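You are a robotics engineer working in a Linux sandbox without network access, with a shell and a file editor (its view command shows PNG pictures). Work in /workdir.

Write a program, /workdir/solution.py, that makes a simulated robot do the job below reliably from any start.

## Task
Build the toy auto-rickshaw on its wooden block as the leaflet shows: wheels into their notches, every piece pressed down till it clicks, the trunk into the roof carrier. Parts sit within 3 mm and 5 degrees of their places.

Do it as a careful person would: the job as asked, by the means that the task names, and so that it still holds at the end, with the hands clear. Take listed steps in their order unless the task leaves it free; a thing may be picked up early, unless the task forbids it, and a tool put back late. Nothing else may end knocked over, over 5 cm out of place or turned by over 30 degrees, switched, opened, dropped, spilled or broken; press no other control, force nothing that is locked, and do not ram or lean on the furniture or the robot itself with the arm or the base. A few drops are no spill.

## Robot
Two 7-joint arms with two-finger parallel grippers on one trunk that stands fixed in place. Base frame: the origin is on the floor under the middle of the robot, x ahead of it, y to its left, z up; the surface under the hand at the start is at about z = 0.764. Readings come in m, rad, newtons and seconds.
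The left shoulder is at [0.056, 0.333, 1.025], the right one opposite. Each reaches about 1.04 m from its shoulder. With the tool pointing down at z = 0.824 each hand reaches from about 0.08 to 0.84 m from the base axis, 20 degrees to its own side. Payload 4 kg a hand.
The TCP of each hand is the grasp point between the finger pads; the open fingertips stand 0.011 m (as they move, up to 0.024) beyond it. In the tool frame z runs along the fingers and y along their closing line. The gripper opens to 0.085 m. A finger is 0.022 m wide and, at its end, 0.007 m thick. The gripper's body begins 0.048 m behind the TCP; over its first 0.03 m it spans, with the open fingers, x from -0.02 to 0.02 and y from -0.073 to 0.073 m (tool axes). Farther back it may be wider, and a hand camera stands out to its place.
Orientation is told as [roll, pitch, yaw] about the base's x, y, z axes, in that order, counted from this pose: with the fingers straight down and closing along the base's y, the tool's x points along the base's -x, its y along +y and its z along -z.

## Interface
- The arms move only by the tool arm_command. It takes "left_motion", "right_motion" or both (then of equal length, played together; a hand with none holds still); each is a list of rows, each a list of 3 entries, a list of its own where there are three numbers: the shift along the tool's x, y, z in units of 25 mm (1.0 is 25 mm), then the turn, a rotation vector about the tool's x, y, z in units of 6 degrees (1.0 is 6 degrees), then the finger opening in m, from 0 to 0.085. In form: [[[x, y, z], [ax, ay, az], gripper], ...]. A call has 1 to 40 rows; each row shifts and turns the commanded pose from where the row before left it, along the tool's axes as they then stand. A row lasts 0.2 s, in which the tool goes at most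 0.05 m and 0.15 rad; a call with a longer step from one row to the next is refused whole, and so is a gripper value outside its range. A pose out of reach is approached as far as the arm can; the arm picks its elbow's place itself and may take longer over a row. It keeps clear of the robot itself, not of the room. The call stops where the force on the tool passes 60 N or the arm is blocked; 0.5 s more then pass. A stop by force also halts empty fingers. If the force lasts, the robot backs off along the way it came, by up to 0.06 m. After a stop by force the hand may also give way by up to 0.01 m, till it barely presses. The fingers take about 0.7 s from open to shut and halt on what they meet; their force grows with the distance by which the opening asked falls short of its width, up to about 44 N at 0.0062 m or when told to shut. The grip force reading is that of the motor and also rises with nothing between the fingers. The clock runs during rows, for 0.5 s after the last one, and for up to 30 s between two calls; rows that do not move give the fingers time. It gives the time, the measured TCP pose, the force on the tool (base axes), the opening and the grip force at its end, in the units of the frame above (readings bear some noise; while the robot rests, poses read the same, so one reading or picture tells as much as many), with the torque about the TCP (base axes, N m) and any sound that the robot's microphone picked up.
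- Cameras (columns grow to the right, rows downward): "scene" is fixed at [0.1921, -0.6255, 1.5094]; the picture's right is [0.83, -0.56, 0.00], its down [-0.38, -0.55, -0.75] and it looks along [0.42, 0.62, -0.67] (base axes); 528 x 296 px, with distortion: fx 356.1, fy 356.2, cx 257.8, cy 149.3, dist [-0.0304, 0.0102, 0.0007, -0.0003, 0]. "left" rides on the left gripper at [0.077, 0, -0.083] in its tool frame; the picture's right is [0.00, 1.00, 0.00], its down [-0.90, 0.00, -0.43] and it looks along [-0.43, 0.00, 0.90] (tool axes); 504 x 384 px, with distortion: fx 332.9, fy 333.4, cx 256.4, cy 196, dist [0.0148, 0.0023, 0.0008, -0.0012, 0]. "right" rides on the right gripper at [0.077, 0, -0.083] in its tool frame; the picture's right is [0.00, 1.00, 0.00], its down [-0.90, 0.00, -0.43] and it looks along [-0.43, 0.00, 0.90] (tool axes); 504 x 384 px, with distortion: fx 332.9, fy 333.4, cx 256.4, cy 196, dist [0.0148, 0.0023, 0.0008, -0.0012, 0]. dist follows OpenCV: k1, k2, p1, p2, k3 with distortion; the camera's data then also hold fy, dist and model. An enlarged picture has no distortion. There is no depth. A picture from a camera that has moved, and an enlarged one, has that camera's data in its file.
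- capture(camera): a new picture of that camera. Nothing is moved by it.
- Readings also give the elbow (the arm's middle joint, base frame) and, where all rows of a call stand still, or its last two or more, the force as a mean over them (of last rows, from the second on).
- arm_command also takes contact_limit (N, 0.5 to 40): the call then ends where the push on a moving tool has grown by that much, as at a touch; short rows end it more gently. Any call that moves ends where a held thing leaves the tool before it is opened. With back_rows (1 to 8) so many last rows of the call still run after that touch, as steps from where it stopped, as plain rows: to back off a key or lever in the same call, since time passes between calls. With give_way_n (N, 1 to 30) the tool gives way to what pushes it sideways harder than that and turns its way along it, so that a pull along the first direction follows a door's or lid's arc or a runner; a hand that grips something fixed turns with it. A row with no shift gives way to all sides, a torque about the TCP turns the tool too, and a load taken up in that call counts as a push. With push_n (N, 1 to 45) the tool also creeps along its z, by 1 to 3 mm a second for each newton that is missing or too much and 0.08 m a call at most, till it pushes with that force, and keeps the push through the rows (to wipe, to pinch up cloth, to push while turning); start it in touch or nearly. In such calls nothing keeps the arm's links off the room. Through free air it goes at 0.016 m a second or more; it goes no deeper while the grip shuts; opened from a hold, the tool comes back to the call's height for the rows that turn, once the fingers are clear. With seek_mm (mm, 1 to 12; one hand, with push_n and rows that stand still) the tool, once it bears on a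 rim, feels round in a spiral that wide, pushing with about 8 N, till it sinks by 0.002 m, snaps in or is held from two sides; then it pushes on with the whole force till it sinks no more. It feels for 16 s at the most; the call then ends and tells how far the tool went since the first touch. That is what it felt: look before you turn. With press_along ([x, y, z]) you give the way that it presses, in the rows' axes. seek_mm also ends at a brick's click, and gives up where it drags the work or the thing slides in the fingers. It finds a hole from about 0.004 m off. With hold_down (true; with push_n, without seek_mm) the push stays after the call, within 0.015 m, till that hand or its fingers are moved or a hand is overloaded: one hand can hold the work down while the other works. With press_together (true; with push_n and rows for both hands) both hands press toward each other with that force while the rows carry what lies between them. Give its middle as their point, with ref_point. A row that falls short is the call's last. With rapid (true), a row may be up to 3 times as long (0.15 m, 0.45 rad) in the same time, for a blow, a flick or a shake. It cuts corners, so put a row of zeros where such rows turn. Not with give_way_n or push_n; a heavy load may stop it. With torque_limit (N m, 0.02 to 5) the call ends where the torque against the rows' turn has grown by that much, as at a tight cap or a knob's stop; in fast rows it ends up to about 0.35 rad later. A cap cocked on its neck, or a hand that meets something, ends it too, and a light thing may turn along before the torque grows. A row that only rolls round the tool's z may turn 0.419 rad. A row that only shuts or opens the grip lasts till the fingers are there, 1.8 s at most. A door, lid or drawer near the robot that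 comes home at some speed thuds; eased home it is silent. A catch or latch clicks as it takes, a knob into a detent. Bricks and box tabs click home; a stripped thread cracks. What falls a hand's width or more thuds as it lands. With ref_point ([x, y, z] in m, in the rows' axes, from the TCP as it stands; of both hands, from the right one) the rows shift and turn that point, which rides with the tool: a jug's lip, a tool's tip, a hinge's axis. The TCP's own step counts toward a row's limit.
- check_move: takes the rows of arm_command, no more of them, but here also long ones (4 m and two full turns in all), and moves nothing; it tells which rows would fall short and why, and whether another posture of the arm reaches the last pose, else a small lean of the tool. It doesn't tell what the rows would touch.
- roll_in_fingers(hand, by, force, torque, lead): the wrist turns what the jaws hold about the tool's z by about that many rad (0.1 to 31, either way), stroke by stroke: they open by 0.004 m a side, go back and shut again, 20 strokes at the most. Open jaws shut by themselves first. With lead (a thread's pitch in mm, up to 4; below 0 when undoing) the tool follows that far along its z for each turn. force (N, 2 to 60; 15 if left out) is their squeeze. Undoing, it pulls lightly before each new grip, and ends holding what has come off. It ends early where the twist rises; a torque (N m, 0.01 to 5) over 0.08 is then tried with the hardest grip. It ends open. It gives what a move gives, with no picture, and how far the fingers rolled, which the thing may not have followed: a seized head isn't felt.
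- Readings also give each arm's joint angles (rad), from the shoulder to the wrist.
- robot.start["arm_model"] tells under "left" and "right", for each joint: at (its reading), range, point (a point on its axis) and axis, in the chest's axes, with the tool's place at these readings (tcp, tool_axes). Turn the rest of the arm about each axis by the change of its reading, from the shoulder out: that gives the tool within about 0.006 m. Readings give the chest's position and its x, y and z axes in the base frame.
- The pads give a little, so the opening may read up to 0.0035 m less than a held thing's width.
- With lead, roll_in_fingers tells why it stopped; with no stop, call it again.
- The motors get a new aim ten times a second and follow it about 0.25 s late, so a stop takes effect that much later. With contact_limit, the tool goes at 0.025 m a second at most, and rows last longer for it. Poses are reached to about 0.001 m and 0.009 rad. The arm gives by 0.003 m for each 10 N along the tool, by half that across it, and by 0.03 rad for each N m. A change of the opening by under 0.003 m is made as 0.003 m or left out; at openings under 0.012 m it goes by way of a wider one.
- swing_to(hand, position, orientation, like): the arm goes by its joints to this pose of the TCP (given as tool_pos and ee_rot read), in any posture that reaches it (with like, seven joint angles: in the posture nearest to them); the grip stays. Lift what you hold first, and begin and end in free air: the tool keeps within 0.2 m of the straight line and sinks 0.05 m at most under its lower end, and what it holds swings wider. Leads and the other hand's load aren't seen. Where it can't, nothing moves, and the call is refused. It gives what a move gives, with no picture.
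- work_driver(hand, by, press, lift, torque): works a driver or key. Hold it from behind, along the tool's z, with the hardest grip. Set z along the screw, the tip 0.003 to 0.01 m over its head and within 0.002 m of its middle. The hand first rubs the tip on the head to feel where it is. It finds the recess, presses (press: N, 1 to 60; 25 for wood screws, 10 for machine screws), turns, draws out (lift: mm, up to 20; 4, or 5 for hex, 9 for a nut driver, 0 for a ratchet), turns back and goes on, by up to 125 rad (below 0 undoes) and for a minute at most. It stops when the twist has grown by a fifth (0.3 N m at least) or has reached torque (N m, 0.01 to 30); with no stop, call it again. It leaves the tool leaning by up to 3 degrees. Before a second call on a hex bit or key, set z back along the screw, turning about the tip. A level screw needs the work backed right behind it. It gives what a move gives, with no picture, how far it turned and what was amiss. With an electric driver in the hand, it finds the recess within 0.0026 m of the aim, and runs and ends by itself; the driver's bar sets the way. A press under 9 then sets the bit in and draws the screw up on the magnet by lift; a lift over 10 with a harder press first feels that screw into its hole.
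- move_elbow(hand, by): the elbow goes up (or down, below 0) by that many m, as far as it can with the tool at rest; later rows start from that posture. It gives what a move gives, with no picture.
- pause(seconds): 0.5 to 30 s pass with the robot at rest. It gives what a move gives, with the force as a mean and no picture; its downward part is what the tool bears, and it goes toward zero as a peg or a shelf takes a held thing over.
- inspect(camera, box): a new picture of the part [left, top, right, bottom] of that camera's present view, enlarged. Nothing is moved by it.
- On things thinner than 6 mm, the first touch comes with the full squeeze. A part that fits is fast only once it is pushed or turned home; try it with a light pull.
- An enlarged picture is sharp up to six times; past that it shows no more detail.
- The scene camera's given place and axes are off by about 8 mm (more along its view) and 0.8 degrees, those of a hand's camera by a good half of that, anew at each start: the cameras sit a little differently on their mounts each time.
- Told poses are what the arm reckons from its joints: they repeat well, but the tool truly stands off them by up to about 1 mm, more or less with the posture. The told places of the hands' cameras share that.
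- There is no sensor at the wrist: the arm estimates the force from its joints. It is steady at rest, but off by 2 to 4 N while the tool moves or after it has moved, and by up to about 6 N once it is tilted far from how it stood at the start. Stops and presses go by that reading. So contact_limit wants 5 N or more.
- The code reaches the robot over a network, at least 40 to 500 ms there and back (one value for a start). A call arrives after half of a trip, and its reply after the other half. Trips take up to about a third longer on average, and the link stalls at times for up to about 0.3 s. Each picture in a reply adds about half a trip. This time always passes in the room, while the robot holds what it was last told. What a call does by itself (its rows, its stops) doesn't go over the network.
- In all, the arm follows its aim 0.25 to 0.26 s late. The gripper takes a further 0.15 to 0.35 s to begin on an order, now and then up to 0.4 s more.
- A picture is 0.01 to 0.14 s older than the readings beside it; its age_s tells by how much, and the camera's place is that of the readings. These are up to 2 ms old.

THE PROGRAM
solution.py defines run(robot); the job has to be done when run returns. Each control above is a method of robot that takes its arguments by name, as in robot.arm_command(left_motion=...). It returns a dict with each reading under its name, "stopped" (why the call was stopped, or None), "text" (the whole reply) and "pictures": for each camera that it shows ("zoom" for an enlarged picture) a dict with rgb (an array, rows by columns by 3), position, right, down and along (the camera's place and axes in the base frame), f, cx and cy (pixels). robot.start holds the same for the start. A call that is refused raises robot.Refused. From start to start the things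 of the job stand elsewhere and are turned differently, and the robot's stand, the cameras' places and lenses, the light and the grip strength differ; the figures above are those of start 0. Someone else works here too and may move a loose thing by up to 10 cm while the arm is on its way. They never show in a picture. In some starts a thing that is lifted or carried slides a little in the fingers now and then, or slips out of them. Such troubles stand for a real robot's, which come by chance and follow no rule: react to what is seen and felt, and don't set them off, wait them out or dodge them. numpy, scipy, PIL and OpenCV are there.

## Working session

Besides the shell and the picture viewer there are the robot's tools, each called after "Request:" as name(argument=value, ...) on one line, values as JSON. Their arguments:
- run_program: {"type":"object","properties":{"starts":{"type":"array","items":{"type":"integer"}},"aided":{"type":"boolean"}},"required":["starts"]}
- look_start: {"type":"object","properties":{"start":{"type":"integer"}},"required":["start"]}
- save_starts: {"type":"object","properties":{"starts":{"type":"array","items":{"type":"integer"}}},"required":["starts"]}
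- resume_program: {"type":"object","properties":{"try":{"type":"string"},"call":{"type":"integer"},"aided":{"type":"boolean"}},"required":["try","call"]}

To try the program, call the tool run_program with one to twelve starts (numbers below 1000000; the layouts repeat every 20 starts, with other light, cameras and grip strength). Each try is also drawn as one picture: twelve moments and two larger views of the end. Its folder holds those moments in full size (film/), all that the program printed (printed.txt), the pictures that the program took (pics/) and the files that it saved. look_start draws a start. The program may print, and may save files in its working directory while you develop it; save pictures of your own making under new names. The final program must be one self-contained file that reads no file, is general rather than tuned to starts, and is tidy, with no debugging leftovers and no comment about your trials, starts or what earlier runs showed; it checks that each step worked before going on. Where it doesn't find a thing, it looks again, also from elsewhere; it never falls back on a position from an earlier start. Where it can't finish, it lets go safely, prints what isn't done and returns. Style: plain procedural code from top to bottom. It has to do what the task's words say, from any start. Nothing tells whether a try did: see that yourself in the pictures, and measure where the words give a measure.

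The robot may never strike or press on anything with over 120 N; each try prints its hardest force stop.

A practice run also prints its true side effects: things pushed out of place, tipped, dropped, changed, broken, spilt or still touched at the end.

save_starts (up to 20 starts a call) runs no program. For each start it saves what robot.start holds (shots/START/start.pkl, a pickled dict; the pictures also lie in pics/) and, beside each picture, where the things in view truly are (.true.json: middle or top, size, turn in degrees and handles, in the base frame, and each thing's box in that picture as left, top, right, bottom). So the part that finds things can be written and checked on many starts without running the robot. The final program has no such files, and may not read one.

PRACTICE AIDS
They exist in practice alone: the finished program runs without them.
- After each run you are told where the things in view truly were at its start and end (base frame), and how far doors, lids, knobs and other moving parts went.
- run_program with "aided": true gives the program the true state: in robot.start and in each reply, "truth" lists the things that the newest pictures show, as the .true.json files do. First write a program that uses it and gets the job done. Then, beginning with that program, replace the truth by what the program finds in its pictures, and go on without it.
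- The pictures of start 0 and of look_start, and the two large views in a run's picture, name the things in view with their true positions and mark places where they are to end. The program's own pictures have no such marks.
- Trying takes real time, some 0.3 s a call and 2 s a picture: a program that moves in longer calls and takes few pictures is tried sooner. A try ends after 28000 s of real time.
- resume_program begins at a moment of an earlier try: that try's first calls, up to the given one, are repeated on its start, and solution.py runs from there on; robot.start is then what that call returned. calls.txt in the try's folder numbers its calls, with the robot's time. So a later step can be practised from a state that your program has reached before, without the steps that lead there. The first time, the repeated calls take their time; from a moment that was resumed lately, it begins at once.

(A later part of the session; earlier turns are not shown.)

```bash
cd /workdir && cat src/b_models.py src/f_colour.py src/f_world.py; cat h.py t15.py x_dev.py
```

```text
# ---------------------------------------------------------------- the kit
# Vehicle axes: x forward, z up, origin in the mouth of the frame's main socket. A piece's origin is its peg's root.

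def pair(make):
    return [make(-1), make(1)]


def frame_model():
    solids = [box((-50, 55), 72, (-16, 0), "grey"), box((-125.3, -117.3), 54, (-16, 0), "grey"),
              box((55, 77), 40, (-16, 0), "grey")]
    for back, notch, front, inner, outer in ((-125.3, -85.3, -50, 27, 36), (77, 105.2, 118.2, 9, 18)):
        for y in ((inner, outer), (-inner, -outer)):
            solids.append(box((back, front), y, (-16, -8), "grey"))
            solids += [prism([(end, -8), (end, 0), (notch + s * 5.2, 0), (notch + s * 3.8, -2), (notch + s * 3.8, -8)],
                             y, "grey") for end, s in ((back, -1), (front, 1))]
    return solids, mouth((0, 0, 0), 40.8, 24.8) + mouth((66, 0, 0), 10.8, 22.8)


def tyre(y):
    return [turned(1, [(y - 7.5, 22), (y - 4.5, 24.9), (y + 4.5, 24.9), (y + 7.5, 22)], "black", sides=28),
            turned(1, [(y - 7.8, 15), (y + 7.8, 15)], "yellow", sides=20)]


def axle_model():
    return tyre(-45.5) + tyre(45.5) + [turned(1, [(-45, 3.5), (45, 3.5)], "chrome", sides=12)], []


def wheel_model():
    return tyre(0) + [turned(1, [(-17, 3.5), (17, 3.5)], "chrome", sides=12)], []


def floor_model():
    sockets = [(-115, 0, 10.6, 40.6), (-76, 0, 24.6, 30.6), (7, 0, 16.6, 22.6), (30, 0, 8.6, 8.6),
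               (46.5, 0, 9.6, 40.6), (-8, 48, 60.6, 4.6), (-8, -48, 60.6, 4.6)]
    return ([box((-55, 55), 110, (0, 9), "green"), box((-125, -55), 74, (0, 9), "green"),
             box((-17, -9), 55.6, (6, 43.2), "green", 1.9), peg(40, 24, "green")],
            [rim for x, y, length, width in sockets for rim in mouth((x, y, 9), length, width)])


def mudguard_model():
    cheek = [(10, 0), (45.5, 0), (59.7, 19.7), (59.7, 21), (48.1, 25), (10, 25)]
    return ([box((-8.9, 48.1), 35.7, (25, 35), "green"), box((-8.9, 10), 35.7, (0, 25), "green"), peg(10, 22, "green"),
             prism([(48.1, 35), (61.1, 30.5), (68.5, 19.6), (66.3, 17.8), (48.1, 25)], 35.7, "green"),
             *pair(lambda s: prism(cheek, (s * 17.85, s * 13.85), "green"))], mouth((31.9, 0, 35), 10.6, 10.6))


def headlamp_model():
    return [turned(0, [(-11.1, 5.9), (-4.1, 10.8), (8.2, 10.8)], "chrome", (0, 0, 13.9)),
            turned(0, [(8.2, 10), (10.6, 7.6), (12, 2)], "yellow", (0, 0, 13.9)),
            box(14, 14, (0, 6), "grey", 0.6), peg(10, 10, "chrome")], []


def driver_seat_model():
    return [box(24, 33.8, (0, 24), "tan", 4), peg(16, 22, "tan")], []


def passenger_seat_model():
    return [box((-22.8, 18.8), 67.4, (0, 21.7), "red", 3.6), box((-22.8, -12.2), 67.4, (17, 55.7), "red", 3.6),
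            peg(24, 30, "red")], []


def handlebar_model():
    return [box(10.2, 10.8, (0, 51), "black", 0.6), turned(1, [(-17, 4.1), (17, 4.1)], "black", (0, 0, 53), 16),
            peg(8, 8, "black"), *pair(lambda s: turned(1, [(s * 17, 5.1), (s * 33, 5.1)], "red", (0, 0, 53), 16))], []


def shell_model():
    return ([box(20, 109.8, (51, 89.2), "black"), box(20, 109.8, (17, 51), "green"), box(20, 73, (0, 17), "green"),
             peg(10, 40, "green"), box((-10.6, -9), 60.5, (60, 80), "white"), box((-10.6, -9), 106, (42, 47), "yellow"),
             *pair(lambda s: box((-11, -9), (s * 36, s * 50), (24, 32), "red")),
             *pair(lambda s: box((10, 56.4), (s * 50.4, s * 54.7), (17, 51), "green")),
             *pair(lambda s: prism([(10, 51), (42.4, 51), (27, 88.8), (10, 88.8)], (s * 50.4, s * 54.7), "black"))],
            mouth((0, 0, 89.2), 10.6, 36.8))


def cowl_model():
    return ([box(17, 83.9, (40, 49), "green"), box(17, 83.9, (0, 42.5), "green", 2.2), peg(9, 40, "green"),
             box((7, 8.9), 80, (32.5, 38), "yellow"),
             *pair(lambda s: box((7, 9), (s * 28, s * 38), (18.3, 26.3), "yellow"))], mouth((0, 0, 49), 4.6, 48.6))


def windscreen_model():
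    return [box(6, 82, (0, 5.8), "black"), box(6, 82, (35, 39.8), "black"), peg(4, 48, "black"),
            *pair(lambda s: box(6, (s * 35, s * 41), (5.8, 35), "black"))], []


def door_model():
    return [box(85.7, 5, (0, 80.8), "green"), peg(60, 4, "green"), box(85, 5.8, (20.5, 25.5), "yellow")], []


def canopy_model():
    visor = [(153.6, 11.8), (168.2, 9.1), (176.9, 0.6), (175.5, -2.1), (153.6, 4.8)]
    return [box((-12, 154.6), 114, (0, 11.8), "black", 0.4), prism(visor, 109.6, "black"), peg(10, 36, "black"),
            box((107.6, 117.2), 43.7, (8, 32.7), "yellow", 2.6)], mouth((50, 0, 11.8), 24.6, 20.6)


def carrier_model():
    return [box(68, 54, (0, 3.8), "white"), peg(24, 20, "white"),
            *pair(lambda s: box((s * 28, s * 34), 54, (3.8, 13.3), "white")),
            *pair(lambda s: box(56, (s * 20, s * 27), (3.8, 13.3), "white"))], []


def trunk_model():
    return [box(54, 37.6, (0.3, 25.7), "blue", 1.6),
            *pair(lambda s: box((s * 13.7, s * 16.3), 38.4, (0, 26), "yellow", 1))], []


BOARD_TOP, TRAY_TOP, TABLE_TOP = -33, -25, -41


def board_model():
    fittings = [((-410, -155), (-109.5, 196.5), TRAY_TOP), ((160, 400), (-109.5, 196.5), TRAY_TOP),
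                ((105, 160), (97, 153), TRAY_TOP), ((-88, -81.5), (88, 201), -28), ((-49, -42.5), (88, 201), -28),
                ((2.5, 9.5), (124.5, 168), -28), ((41, 48), (124.5, 168), -28), ((7.5, 43), (127.5, 136.5), -20.7),
                ((7.5, 43), (154, 165), -20.7), ((-57.7, 62.2), 87.5, -17), ((-125.4, -114.5), 69, -17),
                ((-135.6, -125.5), 59, -11), *pair(lambda s: ((-50, 62.2), (s * 36.3, s * 43.8), -11)),
                *pair(lambda s: ((56, 62.2), (s * 21, s * 36.3), -11))]
    return [box((-424, 415), (-119, 210), (TABLE_TOP, BOARD_TOP), "wood"),
            *[box(x, y, (BOARD_TOP, top), "walnut") for x, y, top in fittings]], []


def leaflet_model():
    """The sheet as if it lay flat, its lower edge along x."""
    cells = [mouth((x, y, 0), 101.6, 88.4) for x in (-152.4, -50.8, 50.8, 152.4) for y in (51.2, 139.6, 228)]
    return [box(423, (-1, 299), (-4, 0), "paper")], [rim for cell in cells for rim in cell]


HALF_TURN = [np.eye(4), rigid(about(EZ, 180))]
ROLLING = [rigid(about(EZ, flip) @ about(EY, spin)) for flip in (0, 180) for spin in range(0, 360, 15)]


def piece(model, place, pocket, pinches, twins=(np.eye(4),), clicks=True):
    """place and pocket: where the origin goes and where the board keeps it. twins: turns that leave it the same.

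    A pinch is (closing axis, x range, y range, z range): a box whose two faces across that axis the pads may hold."""
    return dict(model=model, place=offset(*place), pocket=offset(*pocket), pinches=pinches, twins=twins, clicks=clicks)


DOOR_PINCHES = [(1, 85, 5, (0, 81)), (2, (32, 43), 5, (0, 81)), (2, (-43, -32), 5, (0, 81))]
KIT = {
    "rear axle": piece(axle_model, (-85.3, 0, -4.8), (-65.3, 145, -8),
                       [(0, 7, 60, 2), (1, 34, (38, 53), 34), (0, 50, (41, 50), 2)], ROLLING, False),
    "front wheel": piece(wheel_model, (105.2, 0, -4.8), (25, 145, -8),
                         [(1, 20, 15.4, (6, 21)), (0, 50, 9, 2)], ROLLING, False),
    "floor": piece(floor_model, (0, 0, 0.2), (-240, -50, TRAY_TOP),
                   [(0, (-17, -9), 52, (9, 41)), (1, (-16, -10), 55.6, (9, 41)), (1, (-125, -55), 74, (0, 9)),
                    (1, 40, 24, (-6, 0)), (2, 110, 110, (0, 9))]),
    "mudguard": piece(mudguard_model, (66, 0, 0.2), (-195.1, 145, TRAY_TOP),
                      [(1, (-9, 47.5), 35.7, (0, 35)), (2, (10, 44), 35.7, (0, 35)), (2, 8, 20, (-7.3, 35))]),
    "headlamp": piece(headlamp_model, (97.9, 0, 35.4), (-185, 65, TRAY_TOP),
                      [(1, (-4, 8), 21.6, (13, 15)), (0, (-11.1, 12), 6, (11, 17)), (1, 13, 14, (0, 4)),
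                       (2, 8, 6, (-7.3, 24.7))]),
    "driver seat": piece(driver_seat_model, (7, 0, 10), (-295, 65, TRAY_TOP),
                         [(0, 24, 26, (4, 20)), (1, 16, 33.8, (4, 20)), (2, 14, 20, (-7.3, 24))], HALF_TURN),
    "passenger seat": piece(passenger_seat_model, (-76, 0, 9.4), (-375, 65, TRAY_TOP),
                            [(0, (-22.8, -12.2), 60, (23, 52)), (1, (-19, 15), 67.4, (4, 18)),
                             (1, (-19, -16), 67.4, (18, 52)), (0, (-22.8, 18.8), 60, (4, 18)),
                             *pair(lambda s: (2, (-10, 15), (s * 16, s * 30), (0, 21.7)))]),
    "handlebar": piece(handlebar_model, (30, 0, 9.4), (-240, 65, TRAY_TOP),
                       [(0, 10.2, 10, (0, 54)), (1, 9, 10.8, (0, 47)), (1, 7, 66, (50, 56))], HALF_TURN),
    "rear shell": piece(shell_model, (-115, 0, 9.2), (341, 125, TRAY_TOP),
                        [(0, (-10.3, 10), 100, (17, 89)), (0, 20, 73, (0, 17)), (1, 20, 73, (0, 17)),
                         *pair(lambda s: (1, (12, 56), (s * 50.4, s * 54.7), (17, 51))),
                         *pair(lambda s: (2, (12, 26), (s * 50.4, s * 54.7), (17, 88.8)))]),
    "cowl": piece(cowl_model, (46.5, 0, 9.2), (280, 125, TRAY_TOP),
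                  [(0, (-8.5, 8.7), 82, (2, 49)), (2, 8, 38, (-7.3, 49)),
                   *pair(lambda s: (2, 14, (s * 22, s * 41), (0, 49)))]),
    "windscreen": piece(windscreen_model, (46.5, 0, 58.4), (230, 125, TRAY_TOP),
                        [(0, 6, 82, (35, 39.8)), (2, 3, 46, (-7.3, 39.8)),
                         *pair(lambda s: (0, 6, (s * 35, s * 41), (0, 39.8)))], HALF_TURN),
    "right door": piece(door_model, (-8, -48, 9.3), (-355, 130, TRAY_TOP), DOOR_PINCHES, HALF_TURN),
    "left door": piece(door_model, (-8, 48, 9.3), (-355, 170, TRAY_TOP), DOOR_PINCHES, HALF_TURN),
    "canopy": piece(canopy_model, (-115, 0, 99.3), (195, -50, TRAY_TOP),
                    [(0, (107.6, 117.2), 38, (12, 30)), (1, (109.6, 115.2), 43.7, (12, 30)), (0, 10, 36, (-6, 0)),
                     (2, (-11, 153), 114, (0, 11.8))]),
    "roof carrier": piece(carrier_model, (-65, 0, 111.2), (130, 125, TRAY_TOP),
                          [(1, 68, 54, (0, 13.3)), (0, 68, 54, (0, 13.3))], HALF_TURN),
    "trunk": piece(trunk_model, (-65, 0, 115), (375, 45, TRAY_TOP),
                   [(1, 50, 37.8, (2, 24)), (0, 54, 34, (2, 24)), (2, 50, 34, (0, 26))], HALF_TURN, False),
}


@functools.cache
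def shape_of(model, pitch=2.0):
    return build_shape(*model(), pitch=pitch)


@functools.cache
def vehicle_shape(names):
    """The frame with the named pieces on it, as one shape."""
    solids, rims = frame_model()
    for name in names:
        shift, (bodies, openings) = KIT[name]["place"][:3, 3], KIT[name]["model"]()
        solids += [moved(body, shift) for body in bodies]
        rims += [[a + shift, b + shift, *normals] for a, b, *normals in openings]
    return build_shape(solids, rims)


# ---------------------------------------------------------------- the gripper (tool axes)

PAD_WIDTH, PAD_LENGTH, WIDEST = 22, 37.5, 85


def fingertip(opening):
    """How far the fingertips stand beyond the TCP; they swing forward as they shut (mm)."""
    return np.sqrt(57.5 ** 2 - (opening / 2 - 5.7) ** 2) - 33


def open_pads_model():
    tip = fingertip(WIDEST)
    outline = [(s * (7.4 + 3.6 * np.cos(a)), tip - 3.6 + 3.6 * np.sin(a)) for s in (-1, 1) for a in np.radians([0, 30, 60, 90])]
    outline += pair(lambda s: (s * PAD_WIDTH / 2, tip - PAD_LENGTH))
    return [*pair(lambda s: prism(outline, (s * 42.7, s * 44.5), "black")),
            *pair(lambda s: prism(outline, (s * 44.5, s * 49.7), "grey"))], []


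@functools.cache
def finger_shape(opening):
    y, tip = opening / 2, fingertip(opening)

    def link(outline, width, s):
        return solid([(x, s * out, z) for out, z in outline for x in span(width)], "black")

    solids = []
    for s in (-1, 1):
        solids += [box(PAD_WIDTH, (s * y, s * (y + 7)), (tip - PAD_LENGTH, tip), "black"),
                   box(15, (s * (y + 7), s * (y + 13.5)), (tip - PAD_LENGTH, tip - 6), "black"),
                   link([(y, tip - 37.5), (y + 14, tip - 35), (y + 31, tip - 38), (y + 33, tip - 56), (y - 3, tip - 56)],
                        28, s),
                   link([(y - 3, tip - 54), (y + 33, tip - 54), (67, -62), (69, -93), (6, -93), (6, -70)], 39, s)]
    return build_shape(solids, pitch=3.0)


def wrist_model():
    palm = [(x, s * y, z) for x in (-17, 17) for s in (-1, 1) for y, z in ((20, -45), (42, -76), (42, -95))]
    return [solid(palm, "black"), turned(2, [(-78, 22), (-95, 39), (-150, 39)], "black", sides=8),
            turned(2, [(-150, 48), (-350, 48)], "black", sides=8), box((-54, -30), 54, (-122, -82), "black"),
            prism([(30, -125), (30, -100), (58, -84), (80, -74), (98, -104), (76, -118)], 34, "black")], []


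def hand_shapes(opening):
    return finger_shape(round(opening)), shape_of(wrist_model, 8.0)
# ---------------------------------------------------------------- colours

# For each colour: brightness and its spread, hue (the two colour differences), spread along and across that hue.
PAINTS = dict(green=(4.3, 0.5, -0.92, 0.18, 0.38, 0.13), black=(4.0, 0.45, 0.06, 0.05, 0.1, 0.05),
              red=(4.3, 0.45, 1.3, 0.61, 0.33, 0.08), yellow=(4.4, 0.45, 0.4, 1.55, 0.5, 0.16),
              blue=(4.6, 0.45, -0.46, -0.62, 0.2, 0.08), white=(5.25, 0.3, 0.01, 0.02, 0.05, 0.04),
              grey=(4.9, 0.4, 0.01, 0.01, 0.06, 0.04), tan=(4.6, 0.4, 0.58, 0.68, 0.15, 0.05),
              chrome=(4.9, 0.5, 0.15, 0.18, 0.3, 0.08), wood=(4.7, 0.3, 0.39, 0.51, 0.07, 0.04),
              walnut=(4.45, 0.3, 0.44, 0.44, 0.1, 0.04), paper=(5.25, 0.25, 0.04, 0.12, 0.06, 0.04))
COLOUR_LOW, COLOUR_STEP, COLOUR_BINS = np.array([2.6, -1.8, -1.3]), np.array([0.25, 0.04, 0.04]), np.array([13, 100, 100])


def colour_bins(arm, colours):
    cell = np.clip(((colours - arm["cast"] - COLOUR_LOW) / COLOUR_STEP).astype(int), 0, COLOUR_BINS - 1)
    return np.ravel_multi_index(np.moveaxis(cell, -1, 0), COLOUR_BINS)


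def learn_cast(job, hand, views):
    """Takes the camera's colour cast from the grey frame."""
    shape, T = job["shapes"]["frame"], job["poses"]["frame"]
    seen = []
    for view in views:
        points = carry(T, visible_skin(shape, carry(inverse(T), view["T"][:3, 3]), 200)[0])
        seen.append(sample(view["image"], project(view, points[in_sight(view, points, [])])[0]))
    job[hand]["cast"] = np.median(np.vstack(seen), 0) * [0, 1, 1]


def ground_of(job, view, without=()):
    """For each pixel: 0 where it shows the board or what lies on it, 1 beside the board, 2 under a known thing."""
    ground = 1 - silhouette(view, [(job["shapes"]["board"], job["poses"]["board"])])
    ground[silhouette(view, known_things(job, ["board", *without])) >= view["free"]] = 2
    return ground


def learn_backdrop(job, hand, views):
    """Tabulates, on and beside the board, how much each pixel colour speaks for each paint (from -1 to 1)."""
    arm = job[hand]
    counts = np.zeros(3 * COLOUR_BINS.prod())
    for view in views:
        cells = colour_bins(arm, view["image"]) + ground_of(job, view).astype(int) * COLOUR_BINS.prod()
        counts += np.bincount(cells.ravel(), minlength=len(counts))
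    counts = gaussian_filter(counts.reshape(3, *COLOUR_BINS)[:2], (0, 1.2, 0.8, 0.8)).reshape(2, -1)
    usual = counts / counts.sum(1, keepdims=True) + 0.03 / COLOUR_BINS.prod()
    light, *hue = (np.indices(COLOUR_BINS).reshape(3, -1) + 0.5) * COLOUR_STEP[:, None] + COLOUR_LOW[:, None]
    table = []
    for colour in COLOURS:
        level, spread, a, b, along, across = PAINTS[colour]
        u, v = unit(np.array([[a, b], [-b, a]])) @ (np.array(hue) - [[a], [b]])
        paint = np.exp(-0.5 * (((light - level) / spread) ** 2 + (u / along) ** 2 + (v / across) ** 2))
        table.append(np.minimum(np.log10(0.1 + paint / paint.sum() / usual), 1))
    arm["evidence"] = np.array(table, np.float32)


def colour_evidence(job, view, pixels, paints, colours=None):
    """How much the view's pixels speak for the paints."""
    arm = job[view["hand"]]
    if "beside" not in view:
        view["beside"] = 1 - silhouette(view, [(job["shapes"]["board"], job["poses"]["board"])])
    colours = sample(view["image"], pixels) if colours is None else colours
    return arm["evidence"][paints, sample(view["beside"], pixels), colour_bins(arm, colours)]
# ---------------------------------------------------------------- what is known about the room

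def table_model():
    return [box(4000, 4000, (-100, 0), "wood")], []


def start_job(robot):
    job = dict(robot=robot, table=0.764, poses={}, fitted=[], clicked=False, survey=[], last_seen={},
               shapes={name: shape_of(entry["model"]) for name, entry in KIT.items()})
    job["shapes"].update(frame=shape_of(frame_model), board=shape_of(board_model, 4.0), leaflet=shape_of(leaflet_model, 6.0))
    job["shapes"]["vehicle"] = job["shapes"]["frame"]
    job.update({hand: dict(opening=WIDEST, holds=None, stays=True) for hand in HANDS})
    take_reading(job, robot.start)
    for hand in HANDS:
        arm, picture = job[hand], robot.start["pictures"][hand]
        arm["lens"] = dict(f=picture["f"], c=np.array([picture["cx"], picture["cy"]]),
                           size=np.array(picture["rgb"].shape[1::-1]))
        arm["pairs"] = [(arm["reading"], camera_pose(picture))]
        match_told_poses(arm)
        arm["mount"] = arm["told_mount"]
    return job


def fast_pieces(job):
    return tuple(name for name in job["fitted"] if KIT[name]["clicks"])


def known_things(job, without=()):
    """The (shape, pose) of all that is known to stand about; "vehicle" names the frame with what is fast on it."""
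    without = [*without, "frame", *fast_pieces(job)] if "vehicle" in without else without
    return [(job["shapes"][name], T) for name, T in job["poses"].items() if name not in without]


def hand_things(job, hand):
    """The hand where it stands and the piece in it."""
    arm = job[hand]
    load = [(job["shapes"][arm["holds"]], arm["tool"] @ arm["grip"])] if arm["holds"] else []
    return [(shape, arm["tool"]) for shape in hand_shapes(arm["width"])] + load


def obstacles(job, without=()):
    return [(shape_of(table_model, 2000.0), rigid(p=EZ * job["table"])), *known_things(job, without)]


def forget(job, name, T):
    """Notes that the piece, last seen at this pose, has to be looked for."""
    job["poses"].pop(name, None)
    job["last_seen"][name] = carry(T, job["shapes"][name]["middle"])


def shift_board(job, frame):
    """Notes a new pose of the frame. The board is loose, and all that stands on it has gone along."""
    change, board = levelled(frame @ inverse(job["poses"]["frame"])), inverse(job["poses"]["board"])
    low, high = job["shapes"]["board"]["bounds"][:, :2]
    for name, T in job["poses"].items():
        place = (board @ T)[:2, 3]
        if (low < place).all() and (place < high).all():
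            job["poses"][name] = change @ T
# offline harness
import glob,pickle,time,sys,json,os
for _f in sorted(glob.glob('/workdir/src/*.py')): exec(compile(open(_f).read(),_f,'exec'))
from show import grid
np.set_printoptions(precision=2,suppress=True,linewidth=190)
RUNS={int(r.split('start')[1])%20:r for r in glob.glob('/workdir/runs/01[234]_start*') if os.path.exists(r+'/survey.pkl')}
def load(k):
    D=pickle.load(open(RUNS[k]+'/survey.pkl','rb'))
    job=dict(table=0.764,poses={},fitted=[],survey=[],leaflet=[],shapes={n:shape_of(e['model']) for n,e in KIT.items()},F=D['F'])
    job['shapes'].update(frame=shape_of(frame_model),board=shape_of(board_model,4.0),leaflet=shape_of(leaflet_model,6.0))
    V={}
    for h in HANDS:
        arm=job[h]=dict(lens=D['lens'][h],opening=85,holds=None,pairs=[D['start'][h]]+[(p['reading'],p['told']) for p in D['pics'].values() if p['hand']==h])
        match_told_poses(arm); arm['mount']=arm['told_mount']
    if os.path.exists(f'/workdir/cache/cal{k}.pkl'):
        c=pickle.load(open(f'/workdir/cache/cal{k}.pkl','rb'))
        for h in HANDS: job[h]['mount']=c[h]
        job['poses'].update(c['poses'])
    for n,p in D['pics'].items():
        v=dict(make_view(dict(rgb=cv2.imdecode(p['jpg'],1),f=p['f'],cx=p['c'][0],cy=p['c'][1])),hand=p['hand'],told=p['told'],width=min(85,p['width']),name=n)
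        place_view(job[p['hand']],v); V[n]=v
    return job,V
def draw(v,items,blockers=(),gam=0.7):
    im=(255*(v['rgb'][...,::-1]/255.)**gam).astype('u1').copy()
    for sh,T in items:
        e=edges_in_view(sh,T,v,blockers,3000)
        if not len(e['p']): continue
        for (x,y),o in zip(project(v,carry(T,e['p']))[0],e['outline']): cv2.circle(im,(int(x*8),int(y*8)),5,(255,0,255) if o else (255,255,0),-1,cv2.LINE_AA,3)
    return im
TRUTH={}
_n=None
for _l in open('/workdir/tab.txt'):
    if not _l.startswith(' '): _n=_l.strip(); continue
    _a=_l.replace('[',' ').replace(']',' ').replace(',',' ').split()
    TRUTH.setdefault((_n,int(_a[0])),[]).append([float(x) for x in _a[1:11]])
NAMES={'rear axle':'rear axle','front wheel':'front wheel','floor':'toy floor','mudguard':'front mudguard','headlamp':'toy headlamp','driver seat':'driver seat','passenger seat':'passenger seat','handlebar':'toy handlebar','rear shell':'rear shell','cowl':'front cowl','windscreen':'toy windscreen','right door':'grille door','left door':'grille door','canopy':'toy canopy','roof carrier':'roof carrier','trunk':'toy trunk'}
def in_pocket(job,k,n):
    P=job['F']@KIT[n]['pocket']; c=carry(P,job['shapes'][n]['middle'])
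    return any(np.linalg.norm(np.array(t[:3])-c)<0.004 and abs(t[6]+90)<3 and t[7]<5 for t in TRUTH.get((NAMES[n],k),[]))

def load_dump(run,start):
    D=pickle.load(open(f'/workdir/runs/{run}_start{start}/dump.pkl','rb'))
    job=dict(table=D['table'],poses=dict(D['poses']),fitted=[],survey=[],clicks=0,shapes={n:shape_of(e['model']) for n,e in KIT.items()})
    job['shapes'].update(frame=shape_of(frame_model),board=shape_of(board_model,4.0),leaflet=shape_of(leaflet_model,6.0))
    job['shapes']['vehicle']=job['shapes']['frame']; job['last_seen']={}
    for h in HANDS: job[h]=dict(D[h],holds=None)
    class Lazy(dict):
        def __missing__(s,i):
            p=D['pics'][i]
            v=dict(make_view(dict(rgb=cv2.imdecode(p['jpg'],1),f=p['f'],cx=p['c'][0],cy=p['c'][1])),hand=p['hand'],told=p['told'],width=min(85,p['width']),id=i,poses=p['poses'],holds=p['holds'],grip=p['grip'])
            v['other']=p.get('other'); v['fitted']=p.get('fitted')
            place_view(job[p['hand']],v,[(x,p['other'][0]) for x in hand_shapes(p['other'][1])] if 'other' in p else ()); s[i]=v; return v
    V=Lazy(); job['survey']=[V[i] for i in D['survey']]; job['npics']=len(D['pics'])
    keep=job['poses']; job['poses']={n:keep['board']@e['pocket'] for n,e in KIT.items()}|{n:keep[n] for n in('board','frame')}
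    for h in HANDS if D["survey"] else (): learn_backdrop(job,h,[v for v in job["survey"][:-2] if v["hand"]==h])
    job['poses']=keep
    return job,V
def fmt(job,a):
    D=inverse(job['poses']['board'])@a
    return '<%.1f %.1f %.1f|%.1f %.1f %.1f>'%(*D[:3,3]*1000,*Rotation.from_matrix(D[:3,:3]).as_euler('xyz',degrees=True))
from h import *
run,start=sys.argv[1:3]
job,V=load_dump(run,int(start))
ims=[]
for a in sys.argv[3:]:
    i,*nm=a.split(':'); v=V[int(i)]
    items=[]
    if 'h' in nm:
        items=[(job['shapes'][v['holds']],steady_tool(job[v['hand']],v['told'])@v['grip'])] if v['holds'] else [(job['shapes'][v['other'][2]],v['other'][0]@v['other'][3])]
    items+=[(job['shapes'][n],v['poses'][n]) for n in job['shapes'] if n in v['poses'] and any(x in n for x in nm if x!='h')]
    im=draw(v,items); cv2.putText(im,str(i),(5,20),0,0.6,(0,0,255),2); ims.append(im)
n=3 if len(ims)>4 else 2
while len(ims)%n: ims.append(np.zeros_like(ims[0]))
ims=[cv2.resize(i,(504,383)) for i in ims]
cv2.imwrite('pics/t.png',np.vstack([np.hstack(ims[k:k+n]) for k in range(0,len(ims),n)]))
import pickle,time,traceback,sys,os,warnings
warnings.filterwarnings("ignore","Gimbal")
CAP=2300
_log=open('log.txt','w'); _t0=time.time(); _store=[]; _job=[None]; _depth=[0]
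def _fmt(a):
    if isinstance(a,np.ndarray):
        if a.shape==(4,4):
            B=_job[0]['poses'].get('board',np.eye(4)) if _job[0] else np.eye(4); D=inverse(B)@a
            return '<%.1f %.1f %.1f|%.1f %.1f %.1f>'%(*D[:3,3]*1000,*Rotation.from_matrix(D[:3,:3]).as_euler('xyz',degrees=True))
        return str(np.round(a,3).tolist()) if a.size<=7 else 'arr%s'%(a.shape,)
    if isinstance(a,dict): return '' if 'poses' in a else 'v%d'%a['id'] if 'id' in a else '{%s}'%' '.join('%s:%s'%(k,_fmt(v)) for k,v in a.items()) if len(a)<10 else 'dict'
    if isinstance(a,(list,tuple)): return '['+' '.join(_fmt(x) for x in a[:8])+']'
    if isinstance(a,(float,np.floating)): return '%.3g'%a
    return str(a)[:150]
def log(*a): print('%4.0f'%(_job[0] or {}).get('clock',0),' '*_depth[0]+' '.join(_fmt(x) for x in a),file=_log,flush=True)
def _trace(name):
    f=globals()[name]
    def g(*a,**k):
        _depth[0]+=1; t=time.process_time()
        try: r=f(*a,**k)
        finally: _depth[0]-=1
        log(name,*a,*k.values(),'->',r,'(%.0fs)'%(time.process_time()-t) if time.process_time()-t>2 else ''); return r
    globals()[name]=g
_enlarge=enlarge
def enlarge(job,hand,corners):
    v=_enlarge(job,hand,corners); v['id']=len(_store)
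    _store.append(dict(jpg=cv2.imencode('.jpg',v['rgb'],[cv2.IMWRITE_JPEG_QUALITY,96,cv2.IMWRITE_JPEG_SAMPLING_FACTOR,cv2.IMWRITE_JPEG_SAMPLING_FACTOR_444])[1],f=v['f'],c=v['c'],told=v['told'],hand=hand,width=v['width'],poses=dict(job['poses']),holds=job[hand]['holds'],grip=job[hand].get('grip'),clock=job.get('clock'),other=(job[OTHER[hand]]['tool'],job[OTHER[hand]]['width'],job[OTHER[hand]]['holds'],job[OTHER[hand]].get('grip')),fitted=list(job['fitted'])))
    job['calls']+=1
    return v
_take_reading=take_reading
def take_reading(job,reply):
    _job[0]=job; job['clock']=reply.get('clock',0); job['calls']=job.get('calls',-1)+1
    job['text']=reply.get('text','')
    if reply.get('stopped') or 'heard' in job['text']: log('  !',str(reply.get('stopped') or '')[:130],*[l for l in job['text'].split('\n') if 'heard' in l])
    if 'truth' in reply: job['truth']=reply['truth']
    return _take_reading(job,reply)
def dump(job):
    keep=lambda arm:{k:v for k,v in arm.items() if k!='evidence'}
    pickle.dump(dict(pics=_store,poses=job['poses'],table=job['table'],fitted=job['fitted'],survey=[v['id'] for v in job['survey']],**{h:keep(job[h]) for h in HANDS}),open('dump.pkl','wb'))

def _d(A,B):
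    D=inverse(A)@B; return '(%.1f %.1f %.1f|%.1f %.1f %.1f)'%(*D[:3,3]*1000,*np.degrees(rotation_vector(D[:3,:3])))
def _wrap(name):
    def deco(w):
        f=globals()[name]; globals()[name]=lambda *a,**k: w(f,*a,**k)
    return deco
def _short(name):
    @_wrap(name)
    def _(f,job,*a):
        _depth[0]+=1
        try: r=f(job,*a)
        finally: _depth[0]-=1
        log(name,a[0] if a else '','->',r); return r
_notes=[]
@_wrap('follow')
def _(f,job,name,T,views,*a,**k):
    r=f(job,name,T,views,*a,**k); who=sys._getframe(2).f_code.co_name
    if name=='vehicle': _notes.append('%s%d %.2f%s'%(views[0]['hand'][0],views[0]['id'],r[0],'(%.1f %.1f %.1f)'%tuple((inverse(T)@r[1])[:3,3]*1000)))
    else: log(who,*views,'%.2f'%r[0],_d(T,r[1]),*(['|',*_notes] if _notes else [])); _notes.clear()
    return r
@_wrap('plan_move')
def _(f,job,name):
    if job['clock']>CAP: raise RuntimeError('time cap')
    t=time.process_time(); p=f(job,name); tl=lambda T:np.degrees(np.arccos(np.clip(-T[2,2],-1,1)))
    if p is None: log('PLAN',name,job['poses'][name],'NONE'); return p
    T=job['poses'][name]; tip=carry(p['grasp'],EZ*fingertip(p['width'])*MM)/MM
    log('PLAN',name,T,'%s w%.0f come%.0f go%.0f tilt %.0f>%.0f tip(%.0f %.0f %.0f) lean%.0f'%(p['hand'][0],p['width'],p['come'],p.get('go',0),tl(T@p['lean']@p['grasp']),tl(p['end']@p['grasp']),*tip,angle_between(p['lean'],np.eye(4))),*([p['kind'].upper(),p['end']] if p['kind']!='place' else []),'%.0fs'%(time.process_time()-t)); return p
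@_wrap('move')
def _(f,job,hand,poses,*a,**k):
    arm=job[hand]; r=f(job,hand,poses,*a,**k); who=sys._getframe(2).f_code.co_name
    if who in('lower','push_down') or 'push_n' in k or (r and who!='travel'):
        held=inverse(job['poses']['frame'])@arm['tool']@(arm['grip'] if arm['holds'] else offset(0,0,fingertip(0)))
        if arm['holds']: held=shifted(held,-KIT[arm['holds']]['place'][:3,3])
        log(who,{a:b for a,b in k.items() if a in('contact_limit','push_n')},'at',np.round(held[:3,3]*1000,1),'F',np.round(arm['force'],1),'w%.1f'%arm['width'],job['text'][:200].replace('\n',' ') if 'push_n' in k else '')
    return r
_find_path=find_path
def find_path(job,hand,goal):
    r=_find_path(job,hand,goal)
    if r is None: log('NOPATH',hand,job[hand]['tool'],goal)
    return r
for _n in 'get_bearings locate search pick_up insert set_down hold_out press_home put_aside fit_piece'.split(): _short(_n)
@_wrap('study')
def _(f,job,name,centre):
    n=len(_store); r=f(job,name,centre); log('study',name,'v%d..'%n,r,job.get('score'),job['poses'].get(name)); return r
@_wrap('fit_anywise')
def _(f,job,*a):
    r=f(job,*a); job['score']=r[0]; return r
@_wrap('build')
def _(f,job):
    try: f(job)
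    except Exception: log('CRASH'); traceback.print_exc(file=_log); _log.flush()
    log('END fitted',len(job['fitted']),'calls',job['calls'],'pics',len(_store),'real %.0f'%(time.time()-_t0)); dump(job)

@_wrap('fit_piece')
def _(f,job,name):
    if name in job['fitted']: return True
    if not os.path.exists('base.pkl'): pickle.dump({h:job[h]['evidence'].astype(np.float16) for h in HANDS},open('base.pkl','wb'))
    state={k:({a:b for a,b in v.items() if a!='evidence'} if k in HANDS else v) for k,v in job.items() if k not in('robot','shapes','survey','truth')}
    pickle.dump(state,open('ck_%s.pkl'%name.replace(' ','_'),'wb')); log('==',name,'call',job['calls'],'frame',np.round(job['poses']['frame'][:3,3]*1000,1).tolist())
    return f(job,name)
```

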